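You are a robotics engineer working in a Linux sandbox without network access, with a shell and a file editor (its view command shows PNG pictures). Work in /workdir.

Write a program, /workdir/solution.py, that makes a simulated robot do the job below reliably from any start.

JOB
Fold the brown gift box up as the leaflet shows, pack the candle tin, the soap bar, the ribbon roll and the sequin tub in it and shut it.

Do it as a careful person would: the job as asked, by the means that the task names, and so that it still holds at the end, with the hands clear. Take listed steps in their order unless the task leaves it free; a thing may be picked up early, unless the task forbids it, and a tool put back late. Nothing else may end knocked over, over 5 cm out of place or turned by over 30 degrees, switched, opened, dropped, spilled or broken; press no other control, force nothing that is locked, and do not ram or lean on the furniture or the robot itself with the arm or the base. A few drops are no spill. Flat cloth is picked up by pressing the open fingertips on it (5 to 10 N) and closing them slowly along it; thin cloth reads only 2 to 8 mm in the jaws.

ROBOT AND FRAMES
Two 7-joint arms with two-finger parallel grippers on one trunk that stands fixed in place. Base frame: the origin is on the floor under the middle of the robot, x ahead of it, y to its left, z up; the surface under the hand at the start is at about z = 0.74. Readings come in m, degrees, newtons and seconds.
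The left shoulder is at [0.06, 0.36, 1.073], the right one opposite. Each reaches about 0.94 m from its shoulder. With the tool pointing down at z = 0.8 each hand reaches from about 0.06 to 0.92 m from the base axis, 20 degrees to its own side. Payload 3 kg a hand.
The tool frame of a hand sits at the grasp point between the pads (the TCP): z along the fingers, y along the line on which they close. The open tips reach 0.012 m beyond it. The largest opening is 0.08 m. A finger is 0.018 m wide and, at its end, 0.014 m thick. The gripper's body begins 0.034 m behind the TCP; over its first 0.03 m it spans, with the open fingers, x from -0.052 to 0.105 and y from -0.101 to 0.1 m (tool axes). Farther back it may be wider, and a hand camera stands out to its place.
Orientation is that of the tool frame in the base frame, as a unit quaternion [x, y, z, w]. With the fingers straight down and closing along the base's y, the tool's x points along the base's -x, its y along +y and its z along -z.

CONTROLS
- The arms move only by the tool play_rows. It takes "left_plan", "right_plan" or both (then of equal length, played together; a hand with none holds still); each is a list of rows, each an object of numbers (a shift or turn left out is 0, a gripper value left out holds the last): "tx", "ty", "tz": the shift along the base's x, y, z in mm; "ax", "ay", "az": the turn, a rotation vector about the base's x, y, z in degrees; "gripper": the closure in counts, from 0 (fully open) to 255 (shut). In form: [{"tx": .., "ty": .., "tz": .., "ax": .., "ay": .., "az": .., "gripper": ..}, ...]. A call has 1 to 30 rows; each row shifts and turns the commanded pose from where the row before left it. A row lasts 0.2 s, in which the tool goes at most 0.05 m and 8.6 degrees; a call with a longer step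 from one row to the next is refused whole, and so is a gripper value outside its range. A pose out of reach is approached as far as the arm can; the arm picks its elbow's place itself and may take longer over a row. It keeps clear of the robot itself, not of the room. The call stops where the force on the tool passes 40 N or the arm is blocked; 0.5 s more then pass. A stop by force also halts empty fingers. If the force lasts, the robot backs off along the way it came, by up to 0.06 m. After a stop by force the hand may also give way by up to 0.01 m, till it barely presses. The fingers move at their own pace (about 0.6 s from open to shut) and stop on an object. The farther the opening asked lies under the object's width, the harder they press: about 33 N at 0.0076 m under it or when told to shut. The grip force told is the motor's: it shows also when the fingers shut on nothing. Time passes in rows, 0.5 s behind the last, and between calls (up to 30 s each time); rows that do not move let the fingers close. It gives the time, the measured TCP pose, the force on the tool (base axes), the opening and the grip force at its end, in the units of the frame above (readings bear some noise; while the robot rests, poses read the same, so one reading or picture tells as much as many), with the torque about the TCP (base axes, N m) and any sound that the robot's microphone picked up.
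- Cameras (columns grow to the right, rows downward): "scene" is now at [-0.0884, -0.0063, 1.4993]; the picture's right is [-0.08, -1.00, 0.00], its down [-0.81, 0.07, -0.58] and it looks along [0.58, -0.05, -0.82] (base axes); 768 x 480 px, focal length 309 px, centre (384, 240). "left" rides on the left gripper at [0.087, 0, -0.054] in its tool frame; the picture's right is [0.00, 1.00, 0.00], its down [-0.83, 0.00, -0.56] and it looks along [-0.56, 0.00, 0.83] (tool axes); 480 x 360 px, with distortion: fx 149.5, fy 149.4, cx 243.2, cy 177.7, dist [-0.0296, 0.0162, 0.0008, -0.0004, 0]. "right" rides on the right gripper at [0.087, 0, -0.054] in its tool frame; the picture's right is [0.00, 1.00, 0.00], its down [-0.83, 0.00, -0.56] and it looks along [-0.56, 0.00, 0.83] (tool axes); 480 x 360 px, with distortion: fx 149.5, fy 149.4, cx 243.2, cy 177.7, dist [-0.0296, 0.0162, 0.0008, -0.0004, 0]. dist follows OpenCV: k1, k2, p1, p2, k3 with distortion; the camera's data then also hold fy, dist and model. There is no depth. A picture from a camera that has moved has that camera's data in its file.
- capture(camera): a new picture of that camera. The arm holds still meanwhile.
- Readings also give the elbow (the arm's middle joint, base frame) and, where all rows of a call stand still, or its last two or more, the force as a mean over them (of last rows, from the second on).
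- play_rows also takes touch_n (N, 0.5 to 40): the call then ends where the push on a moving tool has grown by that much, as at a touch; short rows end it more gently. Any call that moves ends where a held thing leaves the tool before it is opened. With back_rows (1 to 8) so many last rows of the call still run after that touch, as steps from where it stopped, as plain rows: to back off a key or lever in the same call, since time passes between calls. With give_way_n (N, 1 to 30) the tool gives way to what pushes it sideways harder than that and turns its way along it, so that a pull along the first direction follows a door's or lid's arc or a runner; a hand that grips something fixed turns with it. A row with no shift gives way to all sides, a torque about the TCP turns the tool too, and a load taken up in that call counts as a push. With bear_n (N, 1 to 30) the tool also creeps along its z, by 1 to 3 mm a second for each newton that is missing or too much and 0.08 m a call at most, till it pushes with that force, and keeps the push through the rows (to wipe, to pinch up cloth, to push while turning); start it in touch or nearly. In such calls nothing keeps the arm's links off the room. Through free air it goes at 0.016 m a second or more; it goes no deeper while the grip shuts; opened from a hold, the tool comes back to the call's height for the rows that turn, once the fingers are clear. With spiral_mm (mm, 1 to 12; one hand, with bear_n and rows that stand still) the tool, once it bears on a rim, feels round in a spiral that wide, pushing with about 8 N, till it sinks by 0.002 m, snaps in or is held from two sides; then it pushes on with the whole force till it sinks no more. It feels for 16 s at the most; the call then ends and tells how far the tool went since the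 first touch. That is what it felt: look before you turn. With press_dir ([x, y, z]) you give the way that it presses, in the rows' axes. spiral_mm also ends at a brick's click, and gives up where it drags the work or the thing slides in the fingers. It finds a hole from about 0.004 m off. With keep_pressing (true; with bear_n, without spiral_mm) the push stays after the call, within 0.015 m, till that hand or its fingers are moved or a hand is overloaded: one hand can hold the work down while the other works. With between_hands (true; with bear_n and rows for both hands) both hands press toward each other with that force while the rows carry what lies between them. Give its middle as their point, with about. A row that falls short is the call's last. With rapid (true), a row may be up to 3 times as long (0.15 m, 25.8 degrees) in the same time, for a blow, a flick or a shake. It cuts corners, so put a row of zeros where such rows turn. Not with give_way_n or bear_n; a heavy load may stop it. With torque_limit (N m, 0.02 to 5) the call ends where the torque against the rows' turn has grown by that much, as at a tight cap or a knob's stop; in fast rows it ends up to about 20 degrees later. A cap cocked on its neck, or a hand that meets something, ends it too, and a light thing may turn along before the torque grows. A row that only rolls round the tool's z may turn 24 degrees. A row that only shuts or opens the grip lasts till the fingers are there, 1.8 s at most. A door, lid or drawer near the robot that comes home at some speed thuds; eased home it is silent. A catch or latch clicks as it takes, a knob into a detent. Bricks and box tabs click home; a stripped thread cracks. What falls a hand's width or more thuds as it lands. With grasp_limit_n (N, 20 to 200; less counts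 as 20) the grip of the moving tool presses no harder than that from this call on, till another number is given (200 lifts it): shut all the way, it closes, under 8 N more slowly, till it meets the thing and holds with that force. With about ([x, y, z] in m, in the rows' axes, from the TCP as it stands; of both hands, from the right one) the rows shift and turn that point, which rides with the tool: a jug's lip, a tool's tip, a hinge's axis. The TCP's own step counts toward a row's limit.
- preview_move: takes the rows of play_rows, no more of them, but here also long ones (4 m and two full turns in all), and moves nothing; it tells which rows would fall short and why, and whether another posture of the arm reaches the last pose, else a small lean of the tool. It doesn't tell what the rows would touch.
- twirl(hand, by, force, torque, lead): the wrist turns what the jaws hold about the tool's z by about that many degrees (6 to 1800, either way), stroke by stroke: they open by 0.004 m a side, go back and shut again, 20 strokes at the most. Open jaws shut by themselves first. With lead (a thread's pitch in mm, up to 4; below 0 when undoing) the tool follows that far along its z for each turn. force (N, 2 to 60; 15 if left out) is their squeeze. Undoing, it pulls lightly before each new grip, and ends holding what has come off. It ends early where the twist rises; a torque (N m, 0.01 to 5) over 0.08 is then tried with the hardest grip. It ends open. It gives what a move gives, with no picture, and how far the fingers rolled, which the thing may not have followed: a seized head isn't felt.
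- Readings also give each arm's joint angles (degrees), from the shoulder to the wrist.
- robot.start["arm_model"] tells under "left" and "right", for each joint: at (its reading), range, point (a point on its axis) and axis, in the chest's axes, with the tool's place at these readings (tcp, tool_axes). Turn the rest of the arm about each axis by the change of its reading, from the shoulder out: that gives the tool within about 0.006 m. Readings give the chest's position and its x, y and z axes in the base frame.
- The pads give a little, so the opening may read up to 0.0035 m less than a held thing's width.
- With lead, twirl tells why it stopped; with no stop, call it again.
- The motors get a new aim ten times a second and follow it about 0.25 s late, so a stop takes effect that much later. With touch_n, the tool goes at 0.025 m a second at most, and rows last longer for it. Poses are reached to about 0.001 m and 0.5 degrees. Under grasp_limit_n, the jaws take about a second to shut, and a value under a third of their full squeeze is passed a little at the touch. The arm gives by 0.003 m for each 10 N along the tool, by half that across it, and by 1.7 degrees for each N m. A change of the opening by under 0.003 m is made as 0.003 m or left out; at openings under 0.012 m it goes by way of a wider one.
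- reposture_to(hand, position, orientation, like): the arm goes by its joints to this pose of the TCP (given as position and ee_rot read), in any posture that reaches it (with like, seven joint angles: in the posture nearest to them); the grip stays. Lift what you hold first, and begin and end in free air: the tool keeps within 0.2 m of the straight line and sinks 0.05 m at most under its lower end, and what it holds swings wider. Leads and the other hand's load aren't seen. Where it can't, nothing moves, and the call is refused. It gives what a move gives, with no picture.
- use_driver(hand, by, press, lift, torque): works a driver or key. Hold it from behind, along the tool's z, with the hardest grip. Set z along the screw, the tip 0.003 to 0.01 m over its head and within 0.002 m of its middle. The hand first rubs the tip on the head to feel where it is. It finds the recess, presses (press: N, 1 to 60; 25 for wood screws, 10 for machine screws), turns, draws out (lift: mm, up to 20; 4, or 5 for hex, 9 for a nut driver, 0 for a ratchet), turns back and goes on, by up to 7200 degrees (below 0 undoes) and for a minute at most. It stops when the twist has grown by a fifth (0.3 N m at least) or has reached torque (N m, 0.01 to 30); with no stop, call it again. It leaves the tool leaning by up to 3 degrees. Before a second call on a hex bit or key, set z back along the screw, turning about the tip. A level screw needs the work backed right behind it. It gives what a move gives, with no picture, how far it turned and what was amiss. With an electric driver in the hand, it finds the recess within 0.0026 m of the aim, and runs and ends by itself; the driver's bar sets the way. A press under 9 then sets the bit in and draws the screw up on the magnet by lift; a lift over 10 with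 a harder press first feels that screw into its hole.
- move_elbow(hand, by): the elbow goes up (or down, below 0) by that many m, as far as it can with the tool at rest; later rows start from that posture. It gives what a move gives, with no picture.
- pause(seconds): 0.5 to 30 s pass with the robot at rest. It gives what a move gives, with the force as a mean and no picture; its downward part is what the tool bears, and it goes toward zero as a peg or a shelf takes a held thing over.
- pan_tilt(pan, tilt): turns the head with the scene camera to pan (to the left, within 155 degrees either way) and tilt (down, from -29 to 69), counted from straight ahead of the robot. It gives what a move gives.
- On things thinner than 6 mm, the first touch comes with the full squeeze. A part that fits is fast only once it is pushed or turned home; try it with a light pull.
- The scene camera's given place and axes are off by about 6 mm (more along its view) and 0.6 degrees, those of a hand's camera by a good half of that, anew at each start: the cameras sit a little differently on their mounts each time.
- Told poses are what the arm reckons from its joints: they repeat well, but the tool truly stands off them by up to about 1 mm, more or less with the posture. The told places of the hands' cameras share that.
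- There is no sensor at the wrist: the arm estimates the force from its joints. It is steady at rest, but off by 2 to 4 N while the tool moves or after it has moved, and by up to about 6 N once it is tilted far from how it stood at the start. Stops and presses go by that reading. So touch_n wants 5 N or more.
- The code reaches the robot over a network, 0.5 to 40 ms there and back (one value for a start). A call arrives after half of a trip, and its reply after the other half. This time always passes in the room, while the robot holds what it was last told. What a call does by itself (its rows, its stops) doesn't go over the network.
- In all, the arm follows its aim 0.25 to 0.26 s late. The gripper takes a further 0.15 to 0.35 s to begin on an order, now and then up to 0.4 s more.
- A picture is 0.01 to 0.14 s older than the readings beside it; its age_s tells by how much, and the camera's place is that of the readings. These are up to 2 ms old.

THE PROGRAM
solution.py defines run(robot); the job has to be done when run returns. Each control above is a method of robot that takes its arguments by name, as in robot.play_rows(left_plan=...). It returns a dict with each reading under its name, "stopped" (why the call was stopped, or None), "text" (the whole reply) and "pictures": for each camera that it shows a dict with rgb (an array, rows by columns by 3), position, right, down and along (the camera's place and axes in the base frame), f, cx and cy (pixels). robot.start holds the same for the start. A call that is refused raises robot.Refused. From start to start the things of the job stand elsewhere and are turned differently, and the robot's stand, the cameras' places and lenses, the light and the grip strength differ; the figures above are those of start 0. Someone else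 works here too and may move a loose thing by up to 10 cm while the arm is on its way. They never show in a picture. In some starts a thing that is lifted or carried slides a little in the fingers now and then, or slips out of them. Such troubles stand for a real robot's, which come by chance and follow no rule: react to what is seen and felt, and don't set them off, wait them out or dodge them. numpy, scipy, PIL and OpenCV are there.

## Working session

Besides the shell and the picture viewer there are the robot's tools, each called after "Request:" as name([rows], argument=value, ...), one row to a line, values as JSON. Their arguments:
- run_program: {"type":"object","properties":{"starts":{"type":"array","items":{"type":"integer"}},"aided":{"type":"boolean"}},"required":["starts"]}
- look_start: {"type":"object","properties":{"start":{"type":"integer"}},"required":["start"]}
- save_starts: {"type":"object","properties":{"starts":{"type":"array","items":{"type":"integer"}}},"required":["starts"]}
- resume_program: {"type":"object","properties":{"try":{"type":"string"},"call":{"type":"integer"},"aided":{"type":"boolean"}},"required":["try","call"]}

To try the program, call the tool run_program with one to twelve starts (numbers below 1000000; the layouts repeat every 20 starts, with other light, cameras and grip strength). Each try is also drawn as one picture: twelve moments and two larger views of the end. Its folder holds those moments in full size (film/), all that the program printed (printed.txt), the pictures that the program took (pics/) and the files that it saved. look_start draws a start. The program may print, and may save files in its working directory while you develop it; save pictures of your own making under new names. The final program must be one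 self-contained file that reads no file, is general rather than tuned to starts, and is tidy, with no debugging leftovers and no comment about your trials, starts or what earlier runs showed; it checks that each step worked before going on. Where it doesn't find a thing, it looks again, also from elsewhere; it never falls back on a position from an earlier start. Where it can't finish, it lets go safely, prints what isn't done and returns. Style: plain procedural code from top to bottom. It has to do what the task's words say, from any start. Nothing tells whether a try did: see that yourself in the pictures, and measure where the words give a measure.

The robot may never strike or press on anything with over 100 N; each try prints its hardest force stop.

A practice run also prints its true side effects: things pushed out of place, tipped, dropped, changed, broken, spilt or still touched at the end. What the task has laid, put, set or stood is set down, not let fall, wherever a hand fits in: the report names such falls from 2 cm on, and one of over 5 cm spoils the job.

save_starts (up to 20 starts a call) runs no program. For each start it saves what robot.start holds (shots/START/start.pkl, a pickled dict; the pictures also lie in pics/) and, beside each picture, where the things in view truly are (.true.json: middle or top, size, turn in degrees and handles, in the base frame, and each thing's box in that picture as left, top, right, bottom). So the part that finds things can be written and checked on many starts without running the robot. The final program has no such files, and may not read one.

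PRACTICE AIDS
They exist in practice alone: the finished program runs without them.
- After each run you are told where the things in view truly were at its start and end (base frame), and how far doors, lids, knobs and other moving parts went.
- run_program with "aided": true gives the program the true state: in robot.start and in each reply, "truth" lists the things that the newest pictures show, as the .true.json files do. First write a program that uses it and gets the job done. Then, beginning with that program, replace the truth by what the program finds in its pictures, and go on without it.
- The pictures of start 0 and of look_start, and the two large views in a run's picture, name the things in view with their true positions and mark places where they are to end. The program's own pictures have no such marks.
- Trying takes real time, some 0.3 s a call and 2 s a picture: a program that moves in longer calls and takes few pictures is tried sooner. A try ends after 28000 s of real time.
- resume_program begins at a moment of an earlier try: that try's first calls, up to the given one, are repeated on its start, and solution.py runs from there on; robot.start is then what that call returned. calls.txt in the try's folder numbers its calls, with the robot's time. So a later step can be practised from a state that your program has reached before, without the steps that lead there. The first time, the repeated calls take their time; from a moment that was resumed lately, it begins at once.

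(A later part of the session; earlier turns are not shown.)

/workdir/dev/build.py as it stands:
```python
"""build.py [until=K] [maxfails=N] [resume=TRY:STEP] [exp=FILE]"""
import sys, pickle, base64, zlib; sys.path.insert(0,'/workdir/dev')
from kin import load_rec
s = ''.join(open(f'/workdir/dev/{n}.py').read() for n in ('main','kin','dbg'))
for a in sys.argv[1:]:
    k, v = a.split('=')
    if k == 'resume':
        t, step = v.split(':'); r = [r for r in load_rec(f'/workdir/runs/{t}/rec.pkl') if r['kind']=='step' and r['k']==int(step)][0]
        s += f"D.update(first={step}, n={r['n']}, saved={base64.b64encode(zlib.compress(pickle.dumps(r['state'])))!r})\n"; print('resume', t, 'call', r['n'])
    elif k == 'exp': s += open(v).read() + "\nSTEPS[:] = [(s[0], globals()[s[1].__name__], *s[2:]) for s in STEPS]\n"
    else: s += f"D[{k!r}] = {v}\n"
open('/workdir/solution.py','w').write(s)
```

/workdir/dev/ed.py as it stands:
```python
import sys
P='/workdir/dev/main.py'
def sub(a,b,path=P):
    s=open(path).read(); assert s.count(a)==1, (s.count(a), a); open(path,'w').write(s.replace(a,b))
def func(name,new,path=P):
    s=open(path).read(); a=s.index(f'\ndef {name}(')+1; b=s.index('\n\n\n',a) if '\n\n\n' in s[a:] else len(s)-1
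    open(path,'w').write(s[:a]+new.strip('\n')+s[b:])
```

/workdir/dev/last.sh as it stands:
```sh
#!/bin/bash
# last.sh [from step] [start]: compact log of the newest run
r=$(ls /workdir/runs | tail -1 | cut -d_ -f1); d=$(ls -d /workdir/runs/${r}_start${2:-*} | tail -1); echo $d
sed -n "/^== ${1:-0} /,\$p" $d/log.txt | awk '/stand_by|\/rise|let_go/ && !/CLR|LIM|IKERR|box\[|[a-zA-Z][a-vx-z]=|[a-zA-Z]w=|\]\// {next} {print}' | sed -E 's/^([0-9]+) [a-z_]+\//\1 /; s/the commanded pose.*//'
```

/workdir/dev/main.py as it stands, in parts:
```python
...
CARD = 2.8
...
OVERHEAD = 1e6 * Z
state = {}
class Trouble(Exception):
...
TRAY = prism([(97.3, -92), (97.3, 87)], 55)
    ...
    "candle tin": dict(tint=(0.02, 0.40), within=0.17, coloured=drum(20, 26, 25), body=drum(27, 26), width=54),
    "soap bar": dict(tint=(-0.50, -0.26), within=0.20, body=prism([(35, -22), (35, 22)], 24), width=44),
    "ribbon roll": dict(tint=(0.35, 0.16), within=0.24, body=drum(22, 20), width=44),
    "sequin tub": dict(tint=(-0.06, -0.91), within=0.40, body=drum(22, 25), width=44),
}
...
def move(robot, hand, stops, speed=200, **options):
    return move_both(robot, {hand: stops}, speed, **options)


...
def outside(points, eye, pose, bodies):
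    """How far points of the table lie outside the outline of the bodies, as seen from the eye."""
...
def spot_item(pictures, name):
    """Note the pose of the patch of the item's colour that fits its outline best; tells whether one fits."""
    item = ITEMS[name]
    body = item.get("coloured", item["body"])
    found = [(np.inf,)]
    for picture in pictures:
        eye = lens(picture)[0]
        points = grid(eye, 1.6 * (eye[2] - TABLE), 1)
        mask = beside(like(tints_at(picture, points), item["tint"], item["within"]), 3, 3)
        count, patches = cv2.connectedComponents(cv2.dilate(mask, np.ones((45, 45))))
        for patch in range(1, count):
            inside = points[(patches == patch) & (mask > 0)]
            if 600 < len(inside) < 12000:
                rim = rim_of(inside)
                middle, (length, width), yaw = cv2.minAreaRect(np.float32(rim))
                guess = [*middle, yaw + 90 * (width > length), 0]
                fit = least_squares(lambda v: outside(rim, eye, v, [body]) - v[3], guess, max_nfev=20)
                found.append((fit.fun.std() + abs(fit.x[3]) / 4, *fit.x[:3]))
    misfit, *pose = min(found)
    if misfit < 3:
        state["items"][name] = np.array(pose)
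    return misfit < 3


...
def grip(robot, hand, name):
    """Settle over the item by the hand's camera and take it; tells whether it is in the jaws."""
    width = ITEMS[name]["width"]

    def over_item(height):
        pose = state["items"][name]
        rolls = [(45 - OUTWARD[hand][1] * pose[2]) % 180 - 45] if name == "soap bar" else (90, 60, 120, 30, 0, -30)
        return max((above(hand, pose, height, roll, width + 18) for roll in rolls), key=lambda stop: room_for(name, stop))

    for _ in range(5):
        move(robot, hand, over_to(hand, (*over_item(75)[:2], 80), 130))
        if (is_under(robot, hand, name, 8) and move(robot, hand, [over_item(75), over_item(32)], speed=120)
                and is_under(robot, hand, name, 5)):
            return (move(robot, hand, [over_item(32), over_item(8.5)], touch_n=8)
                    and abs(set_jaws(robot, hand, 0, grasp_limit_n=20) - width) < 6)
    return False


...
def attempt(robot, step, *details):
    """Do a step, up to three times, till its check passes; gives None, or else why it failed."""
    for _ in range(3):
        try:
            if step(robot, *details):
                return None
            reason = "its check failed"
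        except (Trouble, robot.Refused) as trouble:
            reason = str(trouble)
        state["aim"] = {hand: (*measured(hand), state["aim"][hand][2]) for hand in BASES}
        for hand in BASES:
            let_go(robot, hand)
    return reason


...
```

```bash
cd /workdir && dev/py - <<'E'
from ed import *
sub("tint=(-0.06, -0.91), within=0.40","tint=(-0.03, -1.05), within=0.42")
sub("(35, 22)], 24), width=44)","(35, 22)], 24), width=44, label=45)")
sub("cv2.dilate(mask, np.ones((45, 45)))","cv2.dilate(mask, np.ones([item.get(\"label\", 9)] * 2))")
sub("""            return (move(robot, hand, [over_item(32), over_item(8.5)], touch_n=8)""",
"""            in_box = outside(state["items"][name], OVERHEAD, state["box"], [TRAY]) < 0
            return (move(robot, hand, [over_item(32), over_item(8.5 + CARD * in_box)], touch_n=8)""")
sub("""up to three times, till its check passes; gives None, or else why it failed.\"\"\"
    for _ in range(3):""","""up to five times, till its check passes; gives None, or else why it failed.\"\"\"
    for _ in range(5):""")
E
python3 dev/build.py resume=063_start8:14 maxfails=3
```

```text
resume 063_start8 call 317
```

Request:
resume_program(try="063_start8", call=317, aided=true)

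```text
start 8: the program ran to its end; ended at 961 s after 226 calls; force stops 0; side effects: none; picture: runs/067_start8/film.png
truly, at the start (base frame, m): brown gift box middle [0.542, -0.087, 0.741], turned -1.0 degrees; candle tin middle [0.615, -0.406, 0.753], turned -20.0 degrees; brown gift box inside top [0.542, -0.085, 0.743], turned -1.0 degrees; soap bar middle [0.544, -0.508, 0.752], turned -123.0 degrees; ribbon roll middle [0.587, 0.372, 0.75], turned 12.0 degrees; sequin tub middle [0.688, 0.34, 0.752], turned -95.0 degrees; brown gift box lid flap middle [0.548, 0.253, 0.741], turned to 0.0 degrees (shut 90.0, open 0.0); brown gift box lid middle [0.546, 0.144, 0.741], turned to 0.0 degrees (shut 90.0, open 0.0); brown gift box inner wall middle [0.54, -0.264, 0.741], turned to -0.0 degrees (shut 90.0, open 0.0); brown gift box left lid wing middle [0.433, 0.15, 0.741], turned to 0.0 degrees (shut 90.0, open 0.0); brown gift box wall top middle [0.54, -0.235, 0.741], turned to -0.0 degrees (shut 90.0, open 0.0); brown gift box front wall middle [0.541, -0.205, 0.741], turned to -0.0 degrees (shut 90.0, open 0.0); brown gift box right lid wing middle [0.659, 0.146, 0.741], turned to 0.0 degrees (shut 90.0, open 0.0); brown gift box back wall middle [0.544, 0.031, 0.741], turned to -0.0 degrees (shut 90.0, open 0.0); brown gift box left front ear middle [0.418, -0.202, 0.741], turned to -0.0 degrees (shut 90.0, open 0.0); brown gift box right front ear middle [0.664, -0.206, 0.741], turned to -0.0 degrees (shut 90.0, open 0.0)
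truly, at the end (base frame, m): brown gift box wall top middle [0.504, -0.126, 0.795], turned to 89.1 degrees (shut 90.0, open 0.0); brown gift box front wall middle [0.504, -0.129, 0.768], turned to 89.5 degrees (shut 90.0, open 0.0); brown gift box inner wall middle [0.503, -0.122, 0.769], turned to 90.2 degrees (shut 90.0, open 0.0); brown gift box lid middle [0.497, -0.03, 0.791], turned to 94.4 degrees (shut 90.0, open 0.0); brown gift box left side middle [0.401, -0.044, 0.768], turned to 89.9 degrees (shut 90.0, open 0.0); brown gift box right side middle [0.594, -0.031, 0.768], turned to 90.4 degrees (shut 90.0, open 0.0); brown gift box back wall middle [0.491, 0.055, 0.768], turned to 87.7 degrees (shut 90.0, open 0.0)
truly, parts that move: brown gift box lid flap turns from 90 (shut) to 0 (open) degrees: 0 at the start, 0 to 112.5 on the way, 85.3 at the end; brown gift box lid turns from 90 (shut) to 0 (open) degrees: 0 at the start, -2.4 to 94.4 on the way, 94.4 at the end; brown gift box inner wall turns from 90 (shut) to 0 (open) degrees: -0 at the start, -0 to 90.3 on the way, 90.2 at the end; brown gift box left lid wing turns from 90 (shut) to 0 (open) degrees: 0 at the start, 0 to 88.1 on the way, 88.1 at the end; brown gift box wall top turns from 90 (shut) to 0 (open) degrees: -0 at the start, -0 to 89.1 on the way, 89.1 at the end; brown gift box front wall turns from 90 (shut) to 0 (open) degrees: -0 at the start, -0 to 89.5 on the way, 89.5 at the end; brown gift box right lid wing turns from 90 (shut) to 0 (open) degrees: 0 at the start, 0 to 89.9 on the way, 89.5 at the end; brown gift box back wall turns from 90 (shut) to 0 (open) degrees: -0 at the start, -0 to 90.5 on the way, 87.7 at the end
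```

```bash
cd /workdir && dev/last.sh 14 | cut -c1-200 | grep -v -E " grip t| set_down|set_jaws|as much as|spot.*True|carry"
```

```text
/workdir/runs/067_start8
== 14 raise_back_wall
318 rise t=576 l [65.6 316.4 120.4] F[-0.9 0.9 1.3] w=39.4 r [-3.2 137.4 119.5] F[-0.0 -1.0 -0.2] w=79.7 Lbe=90 Ls=90 Lw=87 Rbe=90 Rs=90 Rw=89 flap=79 top=89 box[-1.8 -2.9 -0.4] CLR 2 8.10 8.25
319 stand_by t=579 r [-0.5 -169.5 141.8] F[0.5 -0.0 -1.4] w=79.7 in=90
  track moved 3.2 pose [501.8 -27.3 1.4] err [-0.6 2.1 0.0] Lw=87 flap=79
326 hold t=593 r [96.9 -57.4 78.3] F[1.4 0.6 -3.1] w=0.0 fw=90
327 hold t=594 r [96.5 -58.6 68.3] F[1.2 0.1 6.9] w=0.0
  track moved 1.3 pose [502.7 -27.3 1.6] err [0.3 2.0 0.2] Lw=87 flap=79
329 raise_back_wall t=596 l [91.6 273.4 36.1] F[0.7 -1.0 1.1] w=29.8
331 raise_back_wall t=605 l [91.8 241.0 110.9] F[-1.0 -0.5 -1.9] w=2.9 bw=22 lid=4
333 raise_back_wall t=613 l [-1.0 369.5 129.1] F[-0.6 -0.4 1.2] w=0.0
334 raise_back_wall t=614 l [-1.0 368.4 21.4] F[-1.5 2.1 2.9] w=0.0
335 raise_back_wall t=621 l [-4.2 133.7 205.0] F[-0.7 2.5 1.5] w=0.0 bw=76 lid=10 box[-2.8 -5.4 1.4]
336 raise_back_wall t=624 l [-1.2 68.4 190.8] F[-1.8 1.2 2.1] w=0.0 bw=90 lid=14
  card share 1.00
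338 raise_back_wall t=630 l [-1.7 310.0 50.0] F[-1.6 2.2 1.7] w=0.0 Rfe=90 bw=34 lid=-0
339 raise_back_wall t=632 l [-1.2 368.8 21.1] F[-0.7 -0.9 -0.9] w=0.0
340 open_lid t=637 l [-0.4 112.4 104.1] F[1.2 2.1 1.6] w=0.0
341 open_lid t=644 l [-0.2 185.5 34.5] F[-0.5 1.2 0.3] w=0.0 bw=2 lid=-2
342 open_lid t=645 l [-0.5 170.1 65.9] F[0.1 2.6 -0.3] w=0.0
== 15 pack candle tin
344 stand_by t=648 r [0.7 -170.1 142.7] F[0.3 1.3 -2.3] w=79.7 box[-3.5 -6.8 2.4]
  track moved 11.9 pose [498.9 -33.5 3.6] err [-0.0 0.7 -0.3] Lw=87 flap=79
== 16 pack soap bar
  track moved 1.0 pose [498.6 -33.9 3.8] err [-0.4 0.3 -0.2] Lw=87 flap=79
== 17 pack ribbon roll
  track moved 0.8 pose [499.0 -34.2 3.6] err [0.1 0.1 -0.3] Lw=87 flap=79
== 18 pack sequin tub
  track moved 0.9 pose [498.5 -33.7 3.7] err [-0.4 0.5 -0.2] Lw=87 flap=79
== 19 shut_lid
427 rise t=751 l [-37.7 38.9 120.2] F[-1.0 0.6 -1.4] w=79.7 r [0.5 -170.7 141.9] F[0.1 -0.3 1.2] w=79.7 Lfe=90
  track moved 0.4 pose [498.7 -33.8 3.8] err [-0.3 0.4 -0.1] Lw=87 flap=79
435 hold t=763 r [-0.3 -96.9 77.1] F[0.5 0.2 -1.0] w=69.4
436 hold t=764 r [-1.7 -97.7 69.7] F[2.5 0.8 13.9] w=69.8
  track moved 1.1 pose [499.1 -34.6 3.7] err [0.1 -0.2 -0.1] Lw=87 flap=79
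438 shut_lid t=771 l [-0.1 370.1 21.4] F[-0.3 1.4 0.0] w=0.0
439 shut_lid t=778 l [-2.4 134.2 204.7] F[-1.1 0.9 0.2] w=0.0 bw=78 lid=8
440 shut_lid t=784 l [-0.2 80.3 64.6] F[-1.7 3.6 2.9] w=80.0 bw=90 lid=63
441 shut_lid t=785 l [0.4 71.7 68.8] F[1.6 3.7 2.2] w=80.0
442 tuck t=787 r [-0.8 -136.0 90.4] F[0.6 -0.5 -1.2] w=69.4
443 shut_lid t=788 l [1.2 67.3 66.6] F[-0.7 2.9 4.0] w=80.0 lid=70 box[-1.4 -3.9 -0.3] cand[32.7 -34.6 16.0]/0 soap[-40.3 -31.9 15.0]/0 ribb[32.1 33.6 13.0]/0 sequ[-39.0 34.2 15.0]/0
444 tuck t=790 r [-1.0 -92.5 74.8] F[0.8 -0.5 -1.8] w=69.4 flap=110
445 shut_lid t=793 l [0.1 63.0 64.6] F[-3.2 2.7 3.5] w=80.0 bw=88 flap=112 lid=79
446 tuck t=794 r [-1.0 -115.9 76.6] F[0.1 0.9 -2.8] w=69.4 flap=94
447 shut_lid t=801 l [-0.0 55.3 57.1] F[-1.8 3.0 6.4] w=80.0 bw=90 flap=89 lid=92
448 shut_lid t=802 l [-0.0 55.3 57.1] F[-1.9 3.1 6.3] w=80.0
449 shut_lid t=803 l [0.2 66.7 62.3] F[0.0 0.6 1.2] w=80.0 bw=88 flap=86 lid=94
450 shut_lid t=804 l [-0.7 76.7 169.7] F[-0.9 0.5 0.5] w=80.0
  track moved 4.9 pose [497.4 -38.4 3.4] err [-0.2 0.7 -0.1] Lw=88 bw=88 flap=86 lid=94
  card share 0.50
  card share 0.00
== FAILED
== 19 shut_lid
  track moved 0.8 pose [497.2 -38.1 3.3] err [-0.4 1.0 -0.2] Lw=88 bw=88 flap=86 lid=94
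473 hold t=832 r [-0.4 -97.6 77.1] F[-1.3 1.5 -1.7] w=69.4
474 hold t=834 r [-0.3 -98.6 69.8] F[0.4 1.2 14.7] w=69.8
  track moved 4.3 pose [497.4 -34.1 3.4] err [-0.2 5.0 -0.1] Lw=88 bw=88 flap=86 lid=94
476 shut_lid t=841 l [-0.2 370.0 20.7] F[-2.7 2.4 2.5] w=0.0
477 shut_lid t=847 l [-2.9 134.0 204.9] F[-1.5 1.4 2.3] w=0.0
478 shut_lid t=853 l [0.7 79.7 64.2] F[-1.3 0.7 0.0] w=79.7
479 shut_lid t=854 l [1.2 71.4 68.0] F[-1.9 0.9 0.1] w=79.7
480 tuck t=856 r [0.2 -136.9 90.5] F[0.1 -0.0 -1.0] w=69.4
481 shut_lid t=857 l [0.7 66.1 66.1] F[-1.5 0.4 -0.4] w=79.7
482 tuck t=860 r [-0.1 -92.3 74.5] F[0.5 1.0 -2.2] w=69.4
483 shut_lid t=862 l [0.3 62.7 63.6] F[-0.4 2.4 0.4] w=79.7
484 tuck t=864 r [-0.3 -116.5 77.1] F[0.2 1.3 -2.7] w=69.4
485 shut_lid t=870 l [0.5 54.5 57.2] F[-3.9 1.9 5.5] w=79.7
486 shut_lid t=871 l [0.6 54.5 57.2] F[-4.0 1.9 5.4] w=79.7
487 shut_lid t=872 l [0.7 66.8 62.2] F[-0.8 1.8 -0.4] w=79.7
488 shut_lid t=874 l [0.3 75.6 169.6] F[-1.3 0.7 0.0] w=79.7
  track moved 2.5 pose [496.9 -36.3 3.5] err [-0.5 1.2 -0.4] Lw=88 bw=88 flap=85 lid=94
  card share 0.50
  card share 0.00
== FAILED
== 19 shut_lid
  track moved 1.0 pose [496.7 -36.9 3.7] err [-0.7 0.7 -0.2] Lw=88 bw=88 flap=85 lid=94
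511 hold t=902 r [0.4 -96.4 77.6] F[1.5 -0.1 -0.7] w=69.4
512 hold t=904 r [0.1 -97.6 69.6] F[1.5 0.0 14.8] w=69.4
  track moved 2.6 pose [497.4 -34.7 3.6] err [0.0 2.8 -0.4] Lw=88 bw=88 flap=85 lid=94
514 shut_lid t=911 l [0.1 370.3 20.5] F[-1.4 1.1 1.8] w=0.0
515 shut_lid t=917 l [-2.8 134.3 204.0] F[0.5 2.1 -0.4] w=0.0
516 shut_lid t=923 l [0.5 80.0 64.0] F[-2.4 -0.2 -1.0] w=80.0
517 shut_lid t=924 l [0.3 71.6 68.1] F[-1.4 2.9 0.1] w=80.0
518 tuck t=927 r [0.3 -135.9 90.7] F[-0.1 0.2 -1.5] w=69.4
519 shut_lid t=928 l [0.1 66.2 65.8] F[-1.0 1.0 1.7] w=80.0
520 tuck t=930 r [0.5 -92.0 74.7] F[-0.4 1.0 -2.1] w=69.4
521 shut_lid t=933 l [0.0 63.0 63.6] F[-1.8 1.4 0.8] w=80.0
522 tuck t=934 r [0.1 -116.1 76.8] F[0.9 1.5 -2.0] w=69.4
523 shut_lid t=940 l [-0.1 54.9 56.8] F[0.4 2.6 3.5] w=80.0
524 shut_lid t=941 l [-0.1 54.9 56.8] F[0.6 2.7 3.4] w=80.0
525 shut_lid t=942 l [-0.6 66.9 61.3] F[-2.1 0.2 -0.2] w=80.0
526 shut_lid t=944 l [-0.4 77.0 169.4] F[0.4 0.1 0.2] w=80.0
  track moved 1.5 pose [497.3 -36.1 3.5] err [-0.3 1.2 -0.4] Lw=88 bw=88 flap=85 lid=94
  card share 0.50
  card share 0.00
== FAILED
== end {'top': 89.1, 'fw': 89.5, 'in': 90.2, 'flap': 85.3, 'lid': 94.4, 'Ls': 89.9, 'Lw': 88.1, 'Rs': 90.4, 'bw': 87.7}
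```

```bash
cd /workdir; wc -l dev/main.py; sed -n 1,330p dev/main.py
```

```text
908 dev/main.py
"""Fold the gift box up, pack it and shut it.

Lengths are in mm and angles in degrees. Box coordinates start under the middle of the box's floor,
with y toward the lid and x away from the robot. A stop is (place, axes, opening) of a hand.
"""
import math

import cv2
import numpy as np
from scipy.optimize import least_squares
from scipy.spatial import ConvexHull
from scipy.spatial.distance import cdist
from scipy.spatial.transform import Rotation

X, Y, Z = np.eye(3)
TABLE = 740.0
CARD = 2.8
TIP = 12.0
FINGER = 14.0
BASES = {"left": np.array([60.0, 360.0, 0.0]), "right": np.array([60.0, -360.0, 0.0])}
OUTWARD = {"left": Y, "right": -Y}
OVERHEAD = 1e6 * Z

state = {}


class Trouble(Exception):
    """A step cannot be done."""


# Shapes

def unit(v):
    return np.asarray(v, float) / np.linalg.norm(v)


def sin(degrees):
    return np.sin(np.radians(degrees))


def cos(degrees):
    return np.cos(np.radians(degrees))


def prism(outline, top, foot=0):
    """The corners of an upright convex body, from one half of its outline."""
    return np.array([(sx * x, y, z) for x, y in outline for sx in (1, -1) for z in (foot, top)], float)


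def drum(radius, top, foot=0):
    return prism([(radius * sin(a), radius * cos(a)) for a in range(0, 181, 15)], top, foot)


def frame_of(pose):
    """Origin and axes for a pose (x, y, yaw); mirrored where x would else point toward the robot."""
    axes = Rotation.from_euler("z", pose[2], degrees=True).as_matrix()
    return np.array([pose[0], pose[1], TABLE]), axes * [np.sign(axes[0, 0]) or 1, 1, 1]


def placed(body, pose):
    origin, axes = frame_of(pose)
    return origin + np.asarray(body, float) @ axes.T


def rim_of(points):
    """Points 1 mm apart round the convex outline."""
    corners = cv2.convexHull(np.float32(points[:, :2]))[:, 0]
    return np.vstack([np.linspace(a, b, round(math.dist(a, b)), endpoint=False)
                      for a, b in zip(corners, np.roll(corners, 1, 0))])


PANELS = {
    "floor": prism([(96.5, -91.5), (96.5, 144)], CARD),
    "sides": prism([(139, -149), (148.5, -131), (150, -88), (150, 87), (148.5, 129), (139, 147)], CARD),
    "front wall": prism([(91, -203.2), (94.5, -145), (94.5, -91.5)], CARD),
    "lid": prism([(93, 144), (93, 318.6)], CARD),
    "wings": prism([(92, 150), (109, 156), (123, 170), (137.7, 199), (137.7, 293), (92, 311.5)], CARD),
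    "flap": prism([(88, 317), (76, 363.2)], CARD),
}
TRAY = prism([(97.3, -92), (97.3, 87)], 55)

# A tint is (log red/green, log blue/green), counted from the table's pink.
CARD_TINT = np.array([-0.01, -0.30])
ITEMS = {
    "candle tin": dict(tint=(0.02, 0.40), within=0.17, coloured=drum(20, 26, 25), body=drum(27, 26), width=54),
    "soap bar": dict(tint=(-0.50, -0.26), within=0.20, body=prism([(35, -22), (35, 22)], 24), width=44, label=45),
    "ribbon roll": dict(tint=(0.35, 0.16), within=0.24, body=drum(22, 20), width=44),
    "sequin tub": dict(tint=(-0.03, -1.05), within=0.42, body=drum(22, 25), width=44),
}


# Moving

def measured(hand):
    reading = state["reading"]
    return np.array(reading[hand + "_position"]) * 1000, Rotation.from_quat(reading[hand + "_ee_rot"]).as_matrix()


def opening(hand):
    return 1000 * state["reading"][hand + "_gripper_width"]


def in_reach(hand, stop):
    """The stop, leaned just enough if the wrist would else come too near the shoulder or too far from it."""
    place, axes, gap = stop
    away = unit((place - BASES[hand]) * [1, 1, 0])
    for lean in sorted(np.arange(-25, 25, 0.5), key=abs):
        leaned = Rotation.from_rotvec(np.cross(Z, away) * lean, degrees=True).as_matrix() @ axes
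        fingers = leaned[:, 2]
        wrist = place - 207 * fingers - 88 * unit(away - fingers * (away @ fingers))
        if 228 < math.dist(wrist, BASES[hand] + 1073 * Z) < 707:
            return place, leaned, gap
    return stop


def rows_for(hand, stops, speed):
    """Stops one row apart; a wide turn of the wrist goes by way of the middle of its range."""
    place, axes, _ = state["aim"][hand]
    rows = []
    for new_place, new_axes, gap in stops:
        legs = [(new_place, new_axes)]
        if np.trace(axes.T @ new_axes) < -0.5:
            legs.insert(0, ((place + new_place) / 2, np.column_stack([-X, Y, -Z])))
        for end_place, end_axes in legs:
            spin = Rotation.from_matrix(end_axes @ axes.T).as_rotvec(degrees=True)
            count = math.ceil(max(1, math.dist(end_place, place) / (0.2 * speed), np.linalg.norm(spin) / 8) - 1e-6)
            for part in np.arange(1, count + 1) / count:
                turned = Rotation.from_rotvec(spin * part, degrees=True).as_matrix() @ axes
                rows.append((place + (end_place - place) * part, turned, gap))
            place, axes = end_place, end_axes
    return rows


def move_both(robot, ways, speed=200, **options):
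    """Lead each hand through its stops; tells whether all of them were reached."""
    aims = {hand: rows_for(hand, [in_reach(hand, row) for row in rows_for(hand, stops, speed)], speed)
            for hand, stops in ways.items()}
    count = max(len(rows) for rows in aims.values())
    for first in range(0, count, 30):
        plans = {}
        for hand, rows in aims.items():
            plan = plans[hand + "_plan"] = []
            for i in range(first, min(first + 30, count)):
                place, axes, gap = rows[min(i, len(rows) - 1)]
                old_place, old_axes, _ = state["aim"][hand]
                spin = Rotation.from_matrix(axes @ old_axes.T).as_rotvec(degrees=True)
                row = dict(zip(("tx", "ty", "tz", "ax", "ay", "az"), np.round([*(place - old_place), *spin], 4).tolist()))
                plan.append(dict(row, gripper=int(round(255 * (1 - min(gap, 80) / 80)))))
                state["aim"][hand] = (place, axes, gap)
        reading = state["reading"] = robot.play_rows(**plans, **options)
        state["clicks"] += reading["text"].count("click")
        if reading["stopped"] or "out of reach" in reading["text"]:
            for hand in BASES if "passed its limit" in reading["text"] else ways:
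                state["aim"][hand] = (*measured(hand), state["aim"][hand][2])
            if "passed its limit" in reading["text"]:
                raise Trouble("a hand met something")
            return False
    return True


def move(robot, hand, stops, speed=200, **options):
    return move_both(robot, {hand: stops}, speed, **options)


def set_jaws(robot, hand, gap, **options):
    move(robot, hand, [(*state["aim"][hand][:2], gap)], **options)
    return opening(hand)


def at(point, camera, gap, fingers=-Z, across=0.0, side=X, ahead=0.0, pose=None):
    """The stop that puts a spot of the fingertips' end on a point of the box (or of another pose).

    The spot lies across from the jaws' middle toward side, and ahead of it toward the camera.
    """
    origin, frame = frame_of(state["box"] if pose is None else pose)
    z = unit(fingers)
    x = unit(camera - z * (camera @ z))
    y = np.cross(z, x)
    y = y if y @ side > 0 else -y
    place = origin + frame @ (np.asarray(point, float) - TIP * z - across * y - ahead * x)
    x, z = frame @ x, frame @ z
    return place, np.column_stack([x, np.cross(z, x), z]), gap


def above(hand, spot, height, roll, gap=80):
    """An upright stop over a spot of the table, the camera rolled outward from the robot's side."""
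    return at((spot[0], spot[1], height), -X * cos(roll) + OUTWARD[hand] * sin(roll), gap, pose=(0, 0, 0))


def raised(stop, height):
    place, axes, gap = stop
    return np.array([place[0], place[1], max(place[2], TABLE + height)]), axes, gap


def shifted(stop, by):
    return stop[0] + by, stop[1], stop[2]


def leaning(toward, degrees):
    """The fingers' direction when the wrist leans toward a level direction."""
    return -Z * cos(degrees) - toward * sin(degrees)


def pressed(hand, stop, sink):
    """The aim that presses straight down; the arm, as it gives, would else slide away from its base."""
    back = BASES[hand] - stop[0] * [1, 1, 0]
    return shifted(stop, sink * (0.38 * unit(back) - Z))


def over_to(hand, stop, height=90):
    """The way up, across and down to a stop."""
    return [raised(state["aim"][hand], height), raised(stop, height), stop]


def rise(robot, hands, height):
    move_both(robot, {hand: [raised(state["aim"][hand], height)] for hand in hands})


def hold(robot, hand, stop, sink, height):
    move(robot, hand, over_to(hand, shifted(stop, 8 * Z), height))
    move(robot, hand, [shifted(stop, Z), pressed(hand, stop, sink)], speed=25)


def set_elbow(robot, hand):
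    """Bring the elbow, which wanders over many moves, a little outward, where the wrists have room side by side."""
    place, axes, gap = state["aim"][hand]
    heading = math.degrees(math.atan2((BASES[hand] - place) @ OUTWARD[hand], place[0] - BASES[hand][0]))
    state["reading"] = robot.reposture_to(
        hand=hand, position=(place / 1000).tolist(), orientation=Rotation.from_matrix(axes).as_quat().tolist(),
        like=[heading - 20, 10, 20, 140, -20, 35, -70])
    state["aim"][hand] = (*measured(hand), gap)


# Seeing

def capture(robot, camera):
    """A picture with each pixel's tint; the table's pink and the card are its commonest pair of colours."""
    picture = dict(robot.capture(camera=camera)["pictures"][camera], camera=camera)
    rgb = cv2.GaussianBlur(picture["rgb"].astype(np.float32) + 1, (0, 0), 0.6)
    tint = np.log(rgb[..., [0, 2]] / rgb[..., [1]])
    if camera not in state["pink"]:
        counts = cv2.GaussianBlur(np.histogram2d(*tint.reshape(-1, 2).T, 200, [(-1, 1)] * 2)[0], (0, 0), 1.5)
        pairs = counts * np.roll(counts, np.rint(-100 * CARD_TINT).astype(int), (0, 1))
        state["pink"][camera] = np.array(np.unravel_index(pairs.argmax(), pairs.shape)) / 100 - 0.995
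    picture["tint"] = (tint - state["pink"][camera]).astype(np.float32)
    picture["tint"][rgb.max(axis=2) < 35] = np.nan
    return picture


def lens(picture):
    """The camera's place and axes, corrected for the way it sits on its mount."""
    mount = state["mount"].get(picture["camera"], np.zeros(6))
    axes = np.column_stack([picture["right"], picture["down"], picture["along"]])
    return (1000 * np.array(picture["position"]) + axes @ mount[:3],
            axes @ Rotation.from_rotvec(mount[3:], degrees=True).as_matrix())


def grid(middle, half, step):
    steps = np.arange(-(half // step), half // step + 1) * step
    return np.stack(np.meshgrid(middle[0] + steps, middle[1] + steps, [TABLE], indexing="ij"), axis=-1)[:, :, 0]


def tints_at(picture, points):
    eye, axes = lens(picture)
    x, y, depth = np.moveaxis((points - eye) @ axes, -1, 0)
    x, y = (np.clip(v / np.maximum(depth, 1e-3), -5, 5) for v in (x, y))
    k1, k2, p1, p2, k3 = picture.get("dist", [0] * 5)
    r2 = x * x + y * y
    bulge = 1 + r2 * (k1 + r2 * (k2 + r2 * k3))
    column = picture["cx"] - 0.5 + picture["f"] * (x * bulge + 2 * p1 * x * y + p2 * (r2 + 2 * x * x))
    row = picture["cy"] - 0.5 + picture.get("fy", picture["f"]) * (y * bulge + p1 * (r2 + 2 * y * y) + 2 * p2 * x * y)
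    row[r2 > 4.5] = -9
    return cv2.remap(picture["tint"], np.float32(column), np.float32(row), cv2.INTER_LINEAR, borderValue=(np.nan, np.nan))


def like(tints, tint, within):
    return np.uint8(np.linalg.norm(tints - tint, axis=-1) < within)


def beside(mask, solid, reach):
    return cv2.dilate(cv2.erode(mask, np.ones((solid, solid))), np.ones((reach, reach)))


def outside(points, eye, pose, bodies):
    """How far points of the table lie outside the outline of the bodies, as seen from the eye."""
    gaps = []
    for body in bodies:
        rays = placed(body, pose) - eye
        sides = ConvexHull(eye[:2] + rays[:, :2] * (TABLE - eye[2]) / rays[:, 2:]).equations
        gaps.append((points[..., :2] @ sides[:, :2].T + sides[:, 2]).max(axis=-1))
    return np.min(gaps, axis=0)


def card_edges(picture, pose):
    """Rays, in the camera's axes, to where card meets table."""
    points = grid(pose, 420, 1)
    tints = tints_at(picture, points)
    border = cv2.morphologyEx(np.uint8(tints[..., 1] < CARD_TINT[1] / 3), cv2.MORPH_GRADIENT, np.ones((3, 3)))
    border &= beside(like(tints, 0, 0.11), 5, 15) & beside(like(tints, CARD_TINT, 0.16), 5, 15)
    eye, axes = lens(picture)
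    return (points[(border > 0) & (points[..., 0] > state["edge"] + 8)][::3] - eye) @ axes


def edge_misses(picture, rays, pose):
    eye, axes = lens(picture)
    rays = rays @ axes.T
    return outside(eye + rays * (TABLE - eye[2]) / rays[:, 2:], eye, pose, state["bodies"].values())


def search_box(pictures, middle, half, yaws):
    """The rough pose at which the box covers the most card next to the table, and the least table."""
    step, size = 4, 420
    points, patch = grid(middle, half + size, step), grid(middle, size, step)
    views = []
    for picture in pictures:
        tints = tints_at(picture, points)
        table = like(tints, 0, 0.11)
        views.append((lens(picture)[0], np.float32(like(tints, CARD_TINT, 0.13) & beside(table, 3, 9)) - table))
    found = []
    for yaw in yaws:
        score = 0
        for eye, view in views:
            covered = outside(patch, eye, (*middle[:2], yaw), state["bodies"].values()) < 0
            score += cv2.matchTemplate(view, np.float32(covered), cv2.TM_CCORR)
        found.append((score.max(), *grid(middle, half, step).reshape(-1, 3)[score.argmax(), :2], yaw))
    return np.array(max(found)[1:])


def fit_box(pictures, pose, cameras=()):
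    """Fit the pose, and the mounts of the cameras named, to the card's edges; also counts the points that fit."""
```

```bash
cd /workdir; sed -n 330,640p dev/main.py
```

```text
    """Fit the pose, and the mounts of the cameras named, to the card's edges; also counts the points that fit."""
    edges = [(picture, card_edges(picture, pose)) for picture in pictures]

    def misses(values):
        state["mount"].update(zip(cameras, values[3:].reshape(-1, 6)))
        seen = [edge_misses(picture, rays, values[:3]) * 250 / np.linalg.norm(rays, axis=1) for picture, rays in edges]
        return np.concatenate([*seen, (values[:3] - pose) / 20, values[3:] / 10])

    values = np.concatenate([pose, np.zeros(6 * len(cameras))])
    for within in (14, 6, 3):
        edges = [(picture, rays[abs(edge_misses(picture, rays, values[:3])) < within]) for picture, rays in edges]
        values = least_squares(misses, values, loss="cauchy", f_scale=within / 4, xtol=1e-5).x
    return values[:3], np.sum(abs(misses(values)) < 1.5)


def track_box(robot, hands):
    """Find the box anew, near where it was; tells how far it has moved."""
    pictures = [capture(robot, hand) for hand in hands]
    old = state["box"]
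    near, near_count = fit_box(pictures, old)
    far, far_count = fit_box(pictures, search_box(pictures, old, 120, old[2] + np.arange(-30, 31, 3)))
    if max(near_count, far_count) < 100:
        raise Trouble("the box is not in view")
    state["box"] = far if far_count > 1.4 * near_count else near
    return np.linalg.norm(placed(TRAY, state["box"]) - placed(TRAY, old), axis=1).max()


def card_share(picture, points):
    """The share of these points of the box in whose direction the picture shows card."""
    return like(tints_at(picture, placed([points], state["box"])), CARD_TINT, 0.16).mean()


def spot_item(pictures, name):
    """Note the pose of the patch of the item's colour that fits its outline best; tells whether one fits."""
    item = ITEMS[name]
    body = item.get("coloured", item["body"])
    found = [(np.inf,)]
    for picture in pictures:
        eye = lens(picture)[0]
        points = grid(eye, 1.6 * (eye[2] - TABLE), 1)
        mask = beside(like(tints_at(picture, points), item["tint"], item["within"]), 3, 3)
        count, patches = cv2.connectedComponents(cv2.dilate(mask, np.ones([item.get("label", 9)] * 2)))
        for patch in range(1, count):
            inside = points[(patches == patch) & (mask > 0)]
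            if 600 < len(inside) < 12000:
                rim = rim_of(inside)
                middle, (length, width), yaw = cv2.minAreaRect(np.float32(rim))
                guess = [*middle, yaw + 90 * (width > length), 0]
                fit = least_squares(lambda v: outside(rim, eye, v, [body]) - v[3], guess, max_nfev=20)
                found.append((fit.fun.std() + abs(fit.x[3]) / 4, *fit.x[:3]))
    misfit, *pose = min(found)
    if misfit < 3:
        state["items"][name] = np.array(pose)
    return misfit < 3


def map_table(pictures, scene):
    """Note the table's front edge, its spots with room round them, and those of the leaflet behind the box."""
    points = grid((650, 0), 750, 3)
    pink = [beside(like(tints_at(picture, points), 0, 0.13), 3, 3) for picture in (*pictures, scene)]
    state["edge"] = points[np.argmin(np.cumsum(np.any(pink[:-1], axis=0).sum(axis=1) - 80)), 0, 0] + 1
    table = np.any(pink, axis=0) | (outside(points, OVERHEAD, state["box"], PANELS.values()) < 0)
    table = cv2.morphologyEx(np.uint8(table & (points[..., 0] > state["edge"])), cv2.MORPH_CLOSE, np.ones((41, 41)))
    spots = points[::3, ::3, :2]
    state["roomy"] = spots[cv2.erode(table, np.ones((41, 41)))[::3, ::3] > 0]
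    state["tall"] = spots[(table[::3, ::3] == 0) & (spots[..., 0] > state["edge"] + 300) & (abs(spots[..., 1]) < 550)]


def look_down(robot, middle, spread, height=275, roll=0):
    """Pictures from both hands, held to the left and right of a spot."""
    middle = np.clip([middle[0], middle[1], 0], (400, -150, 0), (720, 150, 0))
    move_both(robot, {hand: over_to(hand, above(hand, middle + spread * out, height, roll), height)
                      for hand, out in OUTWARD.items()})
    return [capture(robot, hand) for hand in BASES]


def survey(robot):
    """Find the flat box, learn from it how the hands' cameras sit, and find the table and the items."""
    yaws = range(-90, 270, 4)
    pose = search_box([capture(robot, "scene")], (550, 0), 400, yaws)
    high = look_down(robot, placed((-30, 80, 0), pose), 270)
    scene = capture(robot, "scene")
    pose, count = fit_box(high[:1], search_box([*high, scene], (550, 0), 400, yaws))
    if count < 250:
        return False
    middle = placed((0, 80, 0), pose)
    low = look_down(robot, middle, 160, 140, -60) + look_down(robot, middle, 130, 130, 90)
    state["box"], count = fit_box(high + low, pose, list(BASES))
    state["hands"] = ("right", "left") if cos(pose[2]) > 0 else ("left", "right")
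    map_table(high, scene)
    for name in ITEMS:
        spot_item(high, name)
    return count > 2600


def search_item(robot, name):
    for ahead, spread in ((110, 300), (180, 450), (150, 150), (260, 320)):
        if spot_item(look_down(robot, (state["edge"] + ahead, 0), spread), name):
            return
    raise Trouble(f"the {name} is not to be seen")


def stand_by(robot):
    """Look at the box from over both of its ends; gives the hand at its front and the one at its lid."""
    front, back = state["hands"]
    stops = {front: at((0, -170, 130), -Y, 80), back: at((20, 300, 150), Y, 80)}
    rise(robot, BASES, 120)
    for hand, stop in stops.items():
        move(robot, hand, [(stop[0], state["aim"][hand][1], 80)])
    move_both(robot, {hand: [stop] for hand, stop in stops.items()})
    for hand in BASES:
        set_elbow(robot, hand)
    track_box(robot, BASES)
    return front, back


def hold_box(robot, hand, *spot, sink=7.5, height=90, **details):
    """Press on a spot of the box, given as for at(), and make sure that the box has stayed in place."""
    hold(robot, hand, at(*spot, **details), sink, height)
    if track_box(robot, BASES.keys() - {hand}) > 6:
        raise Trouble("the box has moved")


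# Carrying the items

def room_for(name, stop):
    """The room that a hand at this stop has from the other things, as far as it matters."""
    place, axes, _ = stop
    low = [rim_of(placed(ITEMS[other]["body"], pose)) for other, pose in state["items"].items() if other != name]
    if "tray" in state["bodies"]:
        low.append(rim_of(placed(TRAY, state["box"])))
    fingers = place + np.outer((-1, 1), axes[:, 1]) * (ITEMS[name]["width"] / 2 + 16)
    body = place + np.array([(105, 0), (-52, 0), (25, 102), (25, -102), (-25, 102), (-25, -102)]) @ axes[:, :2].T
    return min(cdist(fingers[:, :2], np.vstack(low)).min() - 14, cdist(body[:, :2], state["tall"]).min(initial=12))


def is_under(robot, hand, name, within):
    """Find the item anew, from elsewhere if need be; tells whether it lies under the hand."""
    if not spot_item([capture(robot, hand)], name):
        search_item(robot, name)
        return False
    return math.dist(state["items"][name][:2], state["aim"][hand][0][:2]) < within


def grip(robot, hand, name):
    """Settle over the item by the hand's camera and take it; tells whether it is in the jaws."""
    width = ITEMS[name]["width"]

    def over_item(height):
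        pose = state["items"][name]
        rolls = [(45 - OUTWARD[hand][1] * pose[2]) % 180 - 45] if name == "soap bar" else (90, 60, 120, 30, 0, -30)
        return max((above(hand, pose, height, roll, width + 18) for roll in rolls), key=lambda stop: room_for(name, stop))

    for _ in range(5):
        move(robot, hand, over_to(hand, (*over_item(75)[:2], 80), 130))
        if (is_under(robot, hand, name, 8) and move(robot, hand, [over_item(75), over_item(32)], speed=120)
                and is_under(robot, hand, name, 5)):
            in_box = outside(state["items"][name], OVERHEAD, state["box"], [TRAY]) < 0
            return (move(robot, hand, [over_item(32), over_item(8.5 + CARD * in_box)], touch_n=8)
                    and abs(set_jaws(robot, hand, 0, grasp_limit_n=20) - width) < 6)
    return False


def set_down(robot, hand, stop):
    move(robot, hand, [shifted(stop, 14 * Z)], speed=100)
    move(robot, hand, [stop], touch_n=6)
    set_jaws(robot, hand, opening(hand) + 8)
    rise(robot, [hand], 90)


def carry(robot, hand, name, goal, height):
    """Bring the item to the goal stop, with the TCP that high on the way; tells whether it is seen there."""
    if grip(robot, hand, name):
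        lifted = raised(state["aim"][hand], height)
        drawn_back = shifted(lifted, min(0, state["edge"] + 260 - lifted[0][0]) * X)
        if move(robot, hand, [lifted, drawn_back, raised(goal, height)], speed=150) and opening(hand) > 15:
            set_down(robot, hand, goal)
            set_jaws(robot, hand, 80)
            state["items"][name][:2] = goal[0][:2]
            return is_under(robot, hand, name, 12)
        state["items"][name][:2] = measured(hand)[0][:2]
    let_go(robot, hand)
    return False


def let_go(robot, hand):
    """Put down what the hand may still hold, open it and lift it clear."""
    place, axes, gap = state["aim"][hand]
    laden = gap == 0 and opening(hand) > 30
    if laden:
        move(robot, hand, [(np.array([place[0], place[1], TABLE + 20]), axes, 0)], touch_n=6)
    set_jaws(robot, hand, opening(hand) + (10 if laden else 40), grasp_limit_n=200)
    rise(robot, [hand], 130)


def hand_for(name):
    return "left" if state["items"][name][1] > state["box"][1] else "right"


def work_pose():
    """Square to the table, well clear of the leaflet, with the near flaps past the table's edge."""
    x = state["edge"] + np.interp(state["edge"], (240, 340, 450, 540), (120, 112, 112, 101))
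    lid_side = np.sign(cos(state["box"][2]))
    return np.array([x, lid_side * np.interp(x, (400, 640), (0, -62)), 90 - 90 * lid_side])


def clear_of_work(spots):
    """How far spots lie outside what the box and the hands sweep."""
    start, goal = state["box"], work_pose()
    along = (spots[:, 1] - goal[1]) * cos(goal[2])
    swept = [outside(spots, OVERHEAD, pose, PANELS.values()) - 55 for pose in np.linspace(start, goal, 6)]
    return np.min([np.maximum(along - 495, -350 - along), *swept], axis=0)


def put_aside(robot, name):
    for other in ITEMS:
        if other not in state["items"]:
            search_item(robot, other)
    place = state["items"][name][None, :2]
    if clear_of_work(place)[0] > 0:
        return True
    hand, spots = hand_for(name), state["roomy"]
    reach = cdist(spots, [BASES[hand][:2]])[:, 0]
    apart = cdist(spots, [pose[:2] for other, pose in state["items"].items() if other != name]).min(axis=1)
    spots = spots[(clear_of_work(spots) > 12) & (apart > 100) & (reach > 330) & (reach < 740)]
    spots = spots[cdist(spots, state["tall"]).min(axis=1, initial=999) > 130]
    if not len(spots):
        raise Trouble(f"there is no room for the {name}")
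    return carry(robot, hand, name, above(hand, spots[cdist(spots, place).argmin()], 8, 90, 0), 56)


def pack(robot, name):
    front, _ = stand_by(robot)
    hand = hand_for(name)
    rows = (-30, 38) if hand == front else (38, -30)
    slot = next((x, y) for y in rows for x in (34, -38) if (x, y) not in state["slots"])
    goal = at((*slot, CARD + 8.3), -Y if hand == front else Y, 0)
    done = carry(robot, hand, name, goal, 92 if hand == front else 125)
    if done:
        state["slots"].append(slot)
    return done


# Folding

def slide_box(robot):
    """Slide the flat box to the work pose under one fingertip of each hand; it lags a little at each go."""
    spots = dict(zip(stand_by(robot), [(50, -20, CARD), (50, 250, CARD)]))
    for _ in range(3):
        for hand, spot in spots.items():
            hold(robot, hand, at(spot, -X, 0), sink=3, height=40)
        start, goal = state["box"], work_pose()
        poses = np.linspace(start, goal, int(math.dist(start[:2], goal[:2]) / 6 + abs(start[2] - goal[2])) + 2)
        move_both(robot, {hand: [pressed(hand, at(spot, -X, 0, pose=pose), 3) for pose in poses]
                          for hand, spot in spots.items()})
        stand_by(robot)
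        if np.all(abs(state["box"] - goal) < (5, 10, 1)):
            return True
    return False


def lift_edge(robot, hand, arc, out, first, overhangs=False):
    """Push a fingertip against the cut edge of a flap and raise it by friction; gives how far off the edge lay.

    On the table, a short lift to the arc's stop number first leaves the edge high enough for a sure one.
    """
    out = frame_of(state["box"])[1] @ out
    start = arc[0]
    move(robot, hand, over_to(hand, shifted(start, 8 * out + 6 * Z)))
    move(robot, hand, [shifted(start, 8 * out - (9 if overhangs else 2.5) * Z)], speed=12)
    level = ((measured(hand)[0] - start[0])[2] - 0.6) * Z
    for count in (first, len(arc))[overhangs:]:
        asked = -3
        for _ in range(5):
            move(robot, hand, [shifted(start, level + asked * out)], speed=25)
            found = (measured(hand)[0] - start[0]) @ out
            if found - asked > 3.5:
                break
            asked = max(found - 5.5, -16)
        push = np.interp(range(len(arc)), (first, len(arc)), (5, 2))
        way = [shifted(stop, level + (found - depth) * out) for stop, depth in zip(arc[:count], push)]
        move(robot, hand, way + way[-1:] * 3)
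        if count < len(arc):
            clear = shifted(start, level + (found + 5) * out)
            move(robot, hand, way[:1:-1] + [raised(clear, way[2][0][2] - TABLE), shifted(clear, 3 * Z)], speed=50)
            move(robot, hand, [shifted(clear, -Z)], speed=10)
    return np.clip(found + 1, -5, 5) * out


def pinch(robot, hand, point, camera, lean=0):
    """Close the jaws lightly where a flap should stand, which also sets it upright; tells whether it is there."""
    move(robot, hand, over_to(hand, at(point, camera, 56, leaning(camera, lean))))
    found = set_jaws(robot, hand, 0, grasp_limit_n=20)
    set_jaws(robot, hand, 40, grasp_limit_n=200)
    rise(robot, [hand], 90)
    return 1.5 < found < 6


def crease(robot, hand, hinge, out, length, camera, final, lean=0, overhangs=False):
    """Lift a flat flap by its edge and bend it over, so far that it springs back to upright."""
    hinge = np.array([*hinge, 0.0])

    def corner(reach, height, angle):
        fingers = leaning(camera, np.interp(angle, (10, 90), (lean / 3, lean))) + np.interp(angle, (20, 90), (0.03, -0.15)) * out
        return at(hinge + reach * out + height * Z, camera, 0, fingers, -FINGER, out, 9)

    arc = [corner(length * cos(a), length * sin(a), a) for a in range(0, 61, 4)]
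    offset = lift_edge(robot, hand, arc, out, 7, overhangs)
    way = [corner(length * cos(a) + CARD / 2, length * sin(a) - 10, a) for a in (75, 90)]
    way += [corner((length - 10) * cos(a) + CARD / 2 * sin(a), (length - 10) * sin(a) + CARD / 2 * (1 - cos(a)), a)
            for a in np.linspace(105, final, 4)]
```

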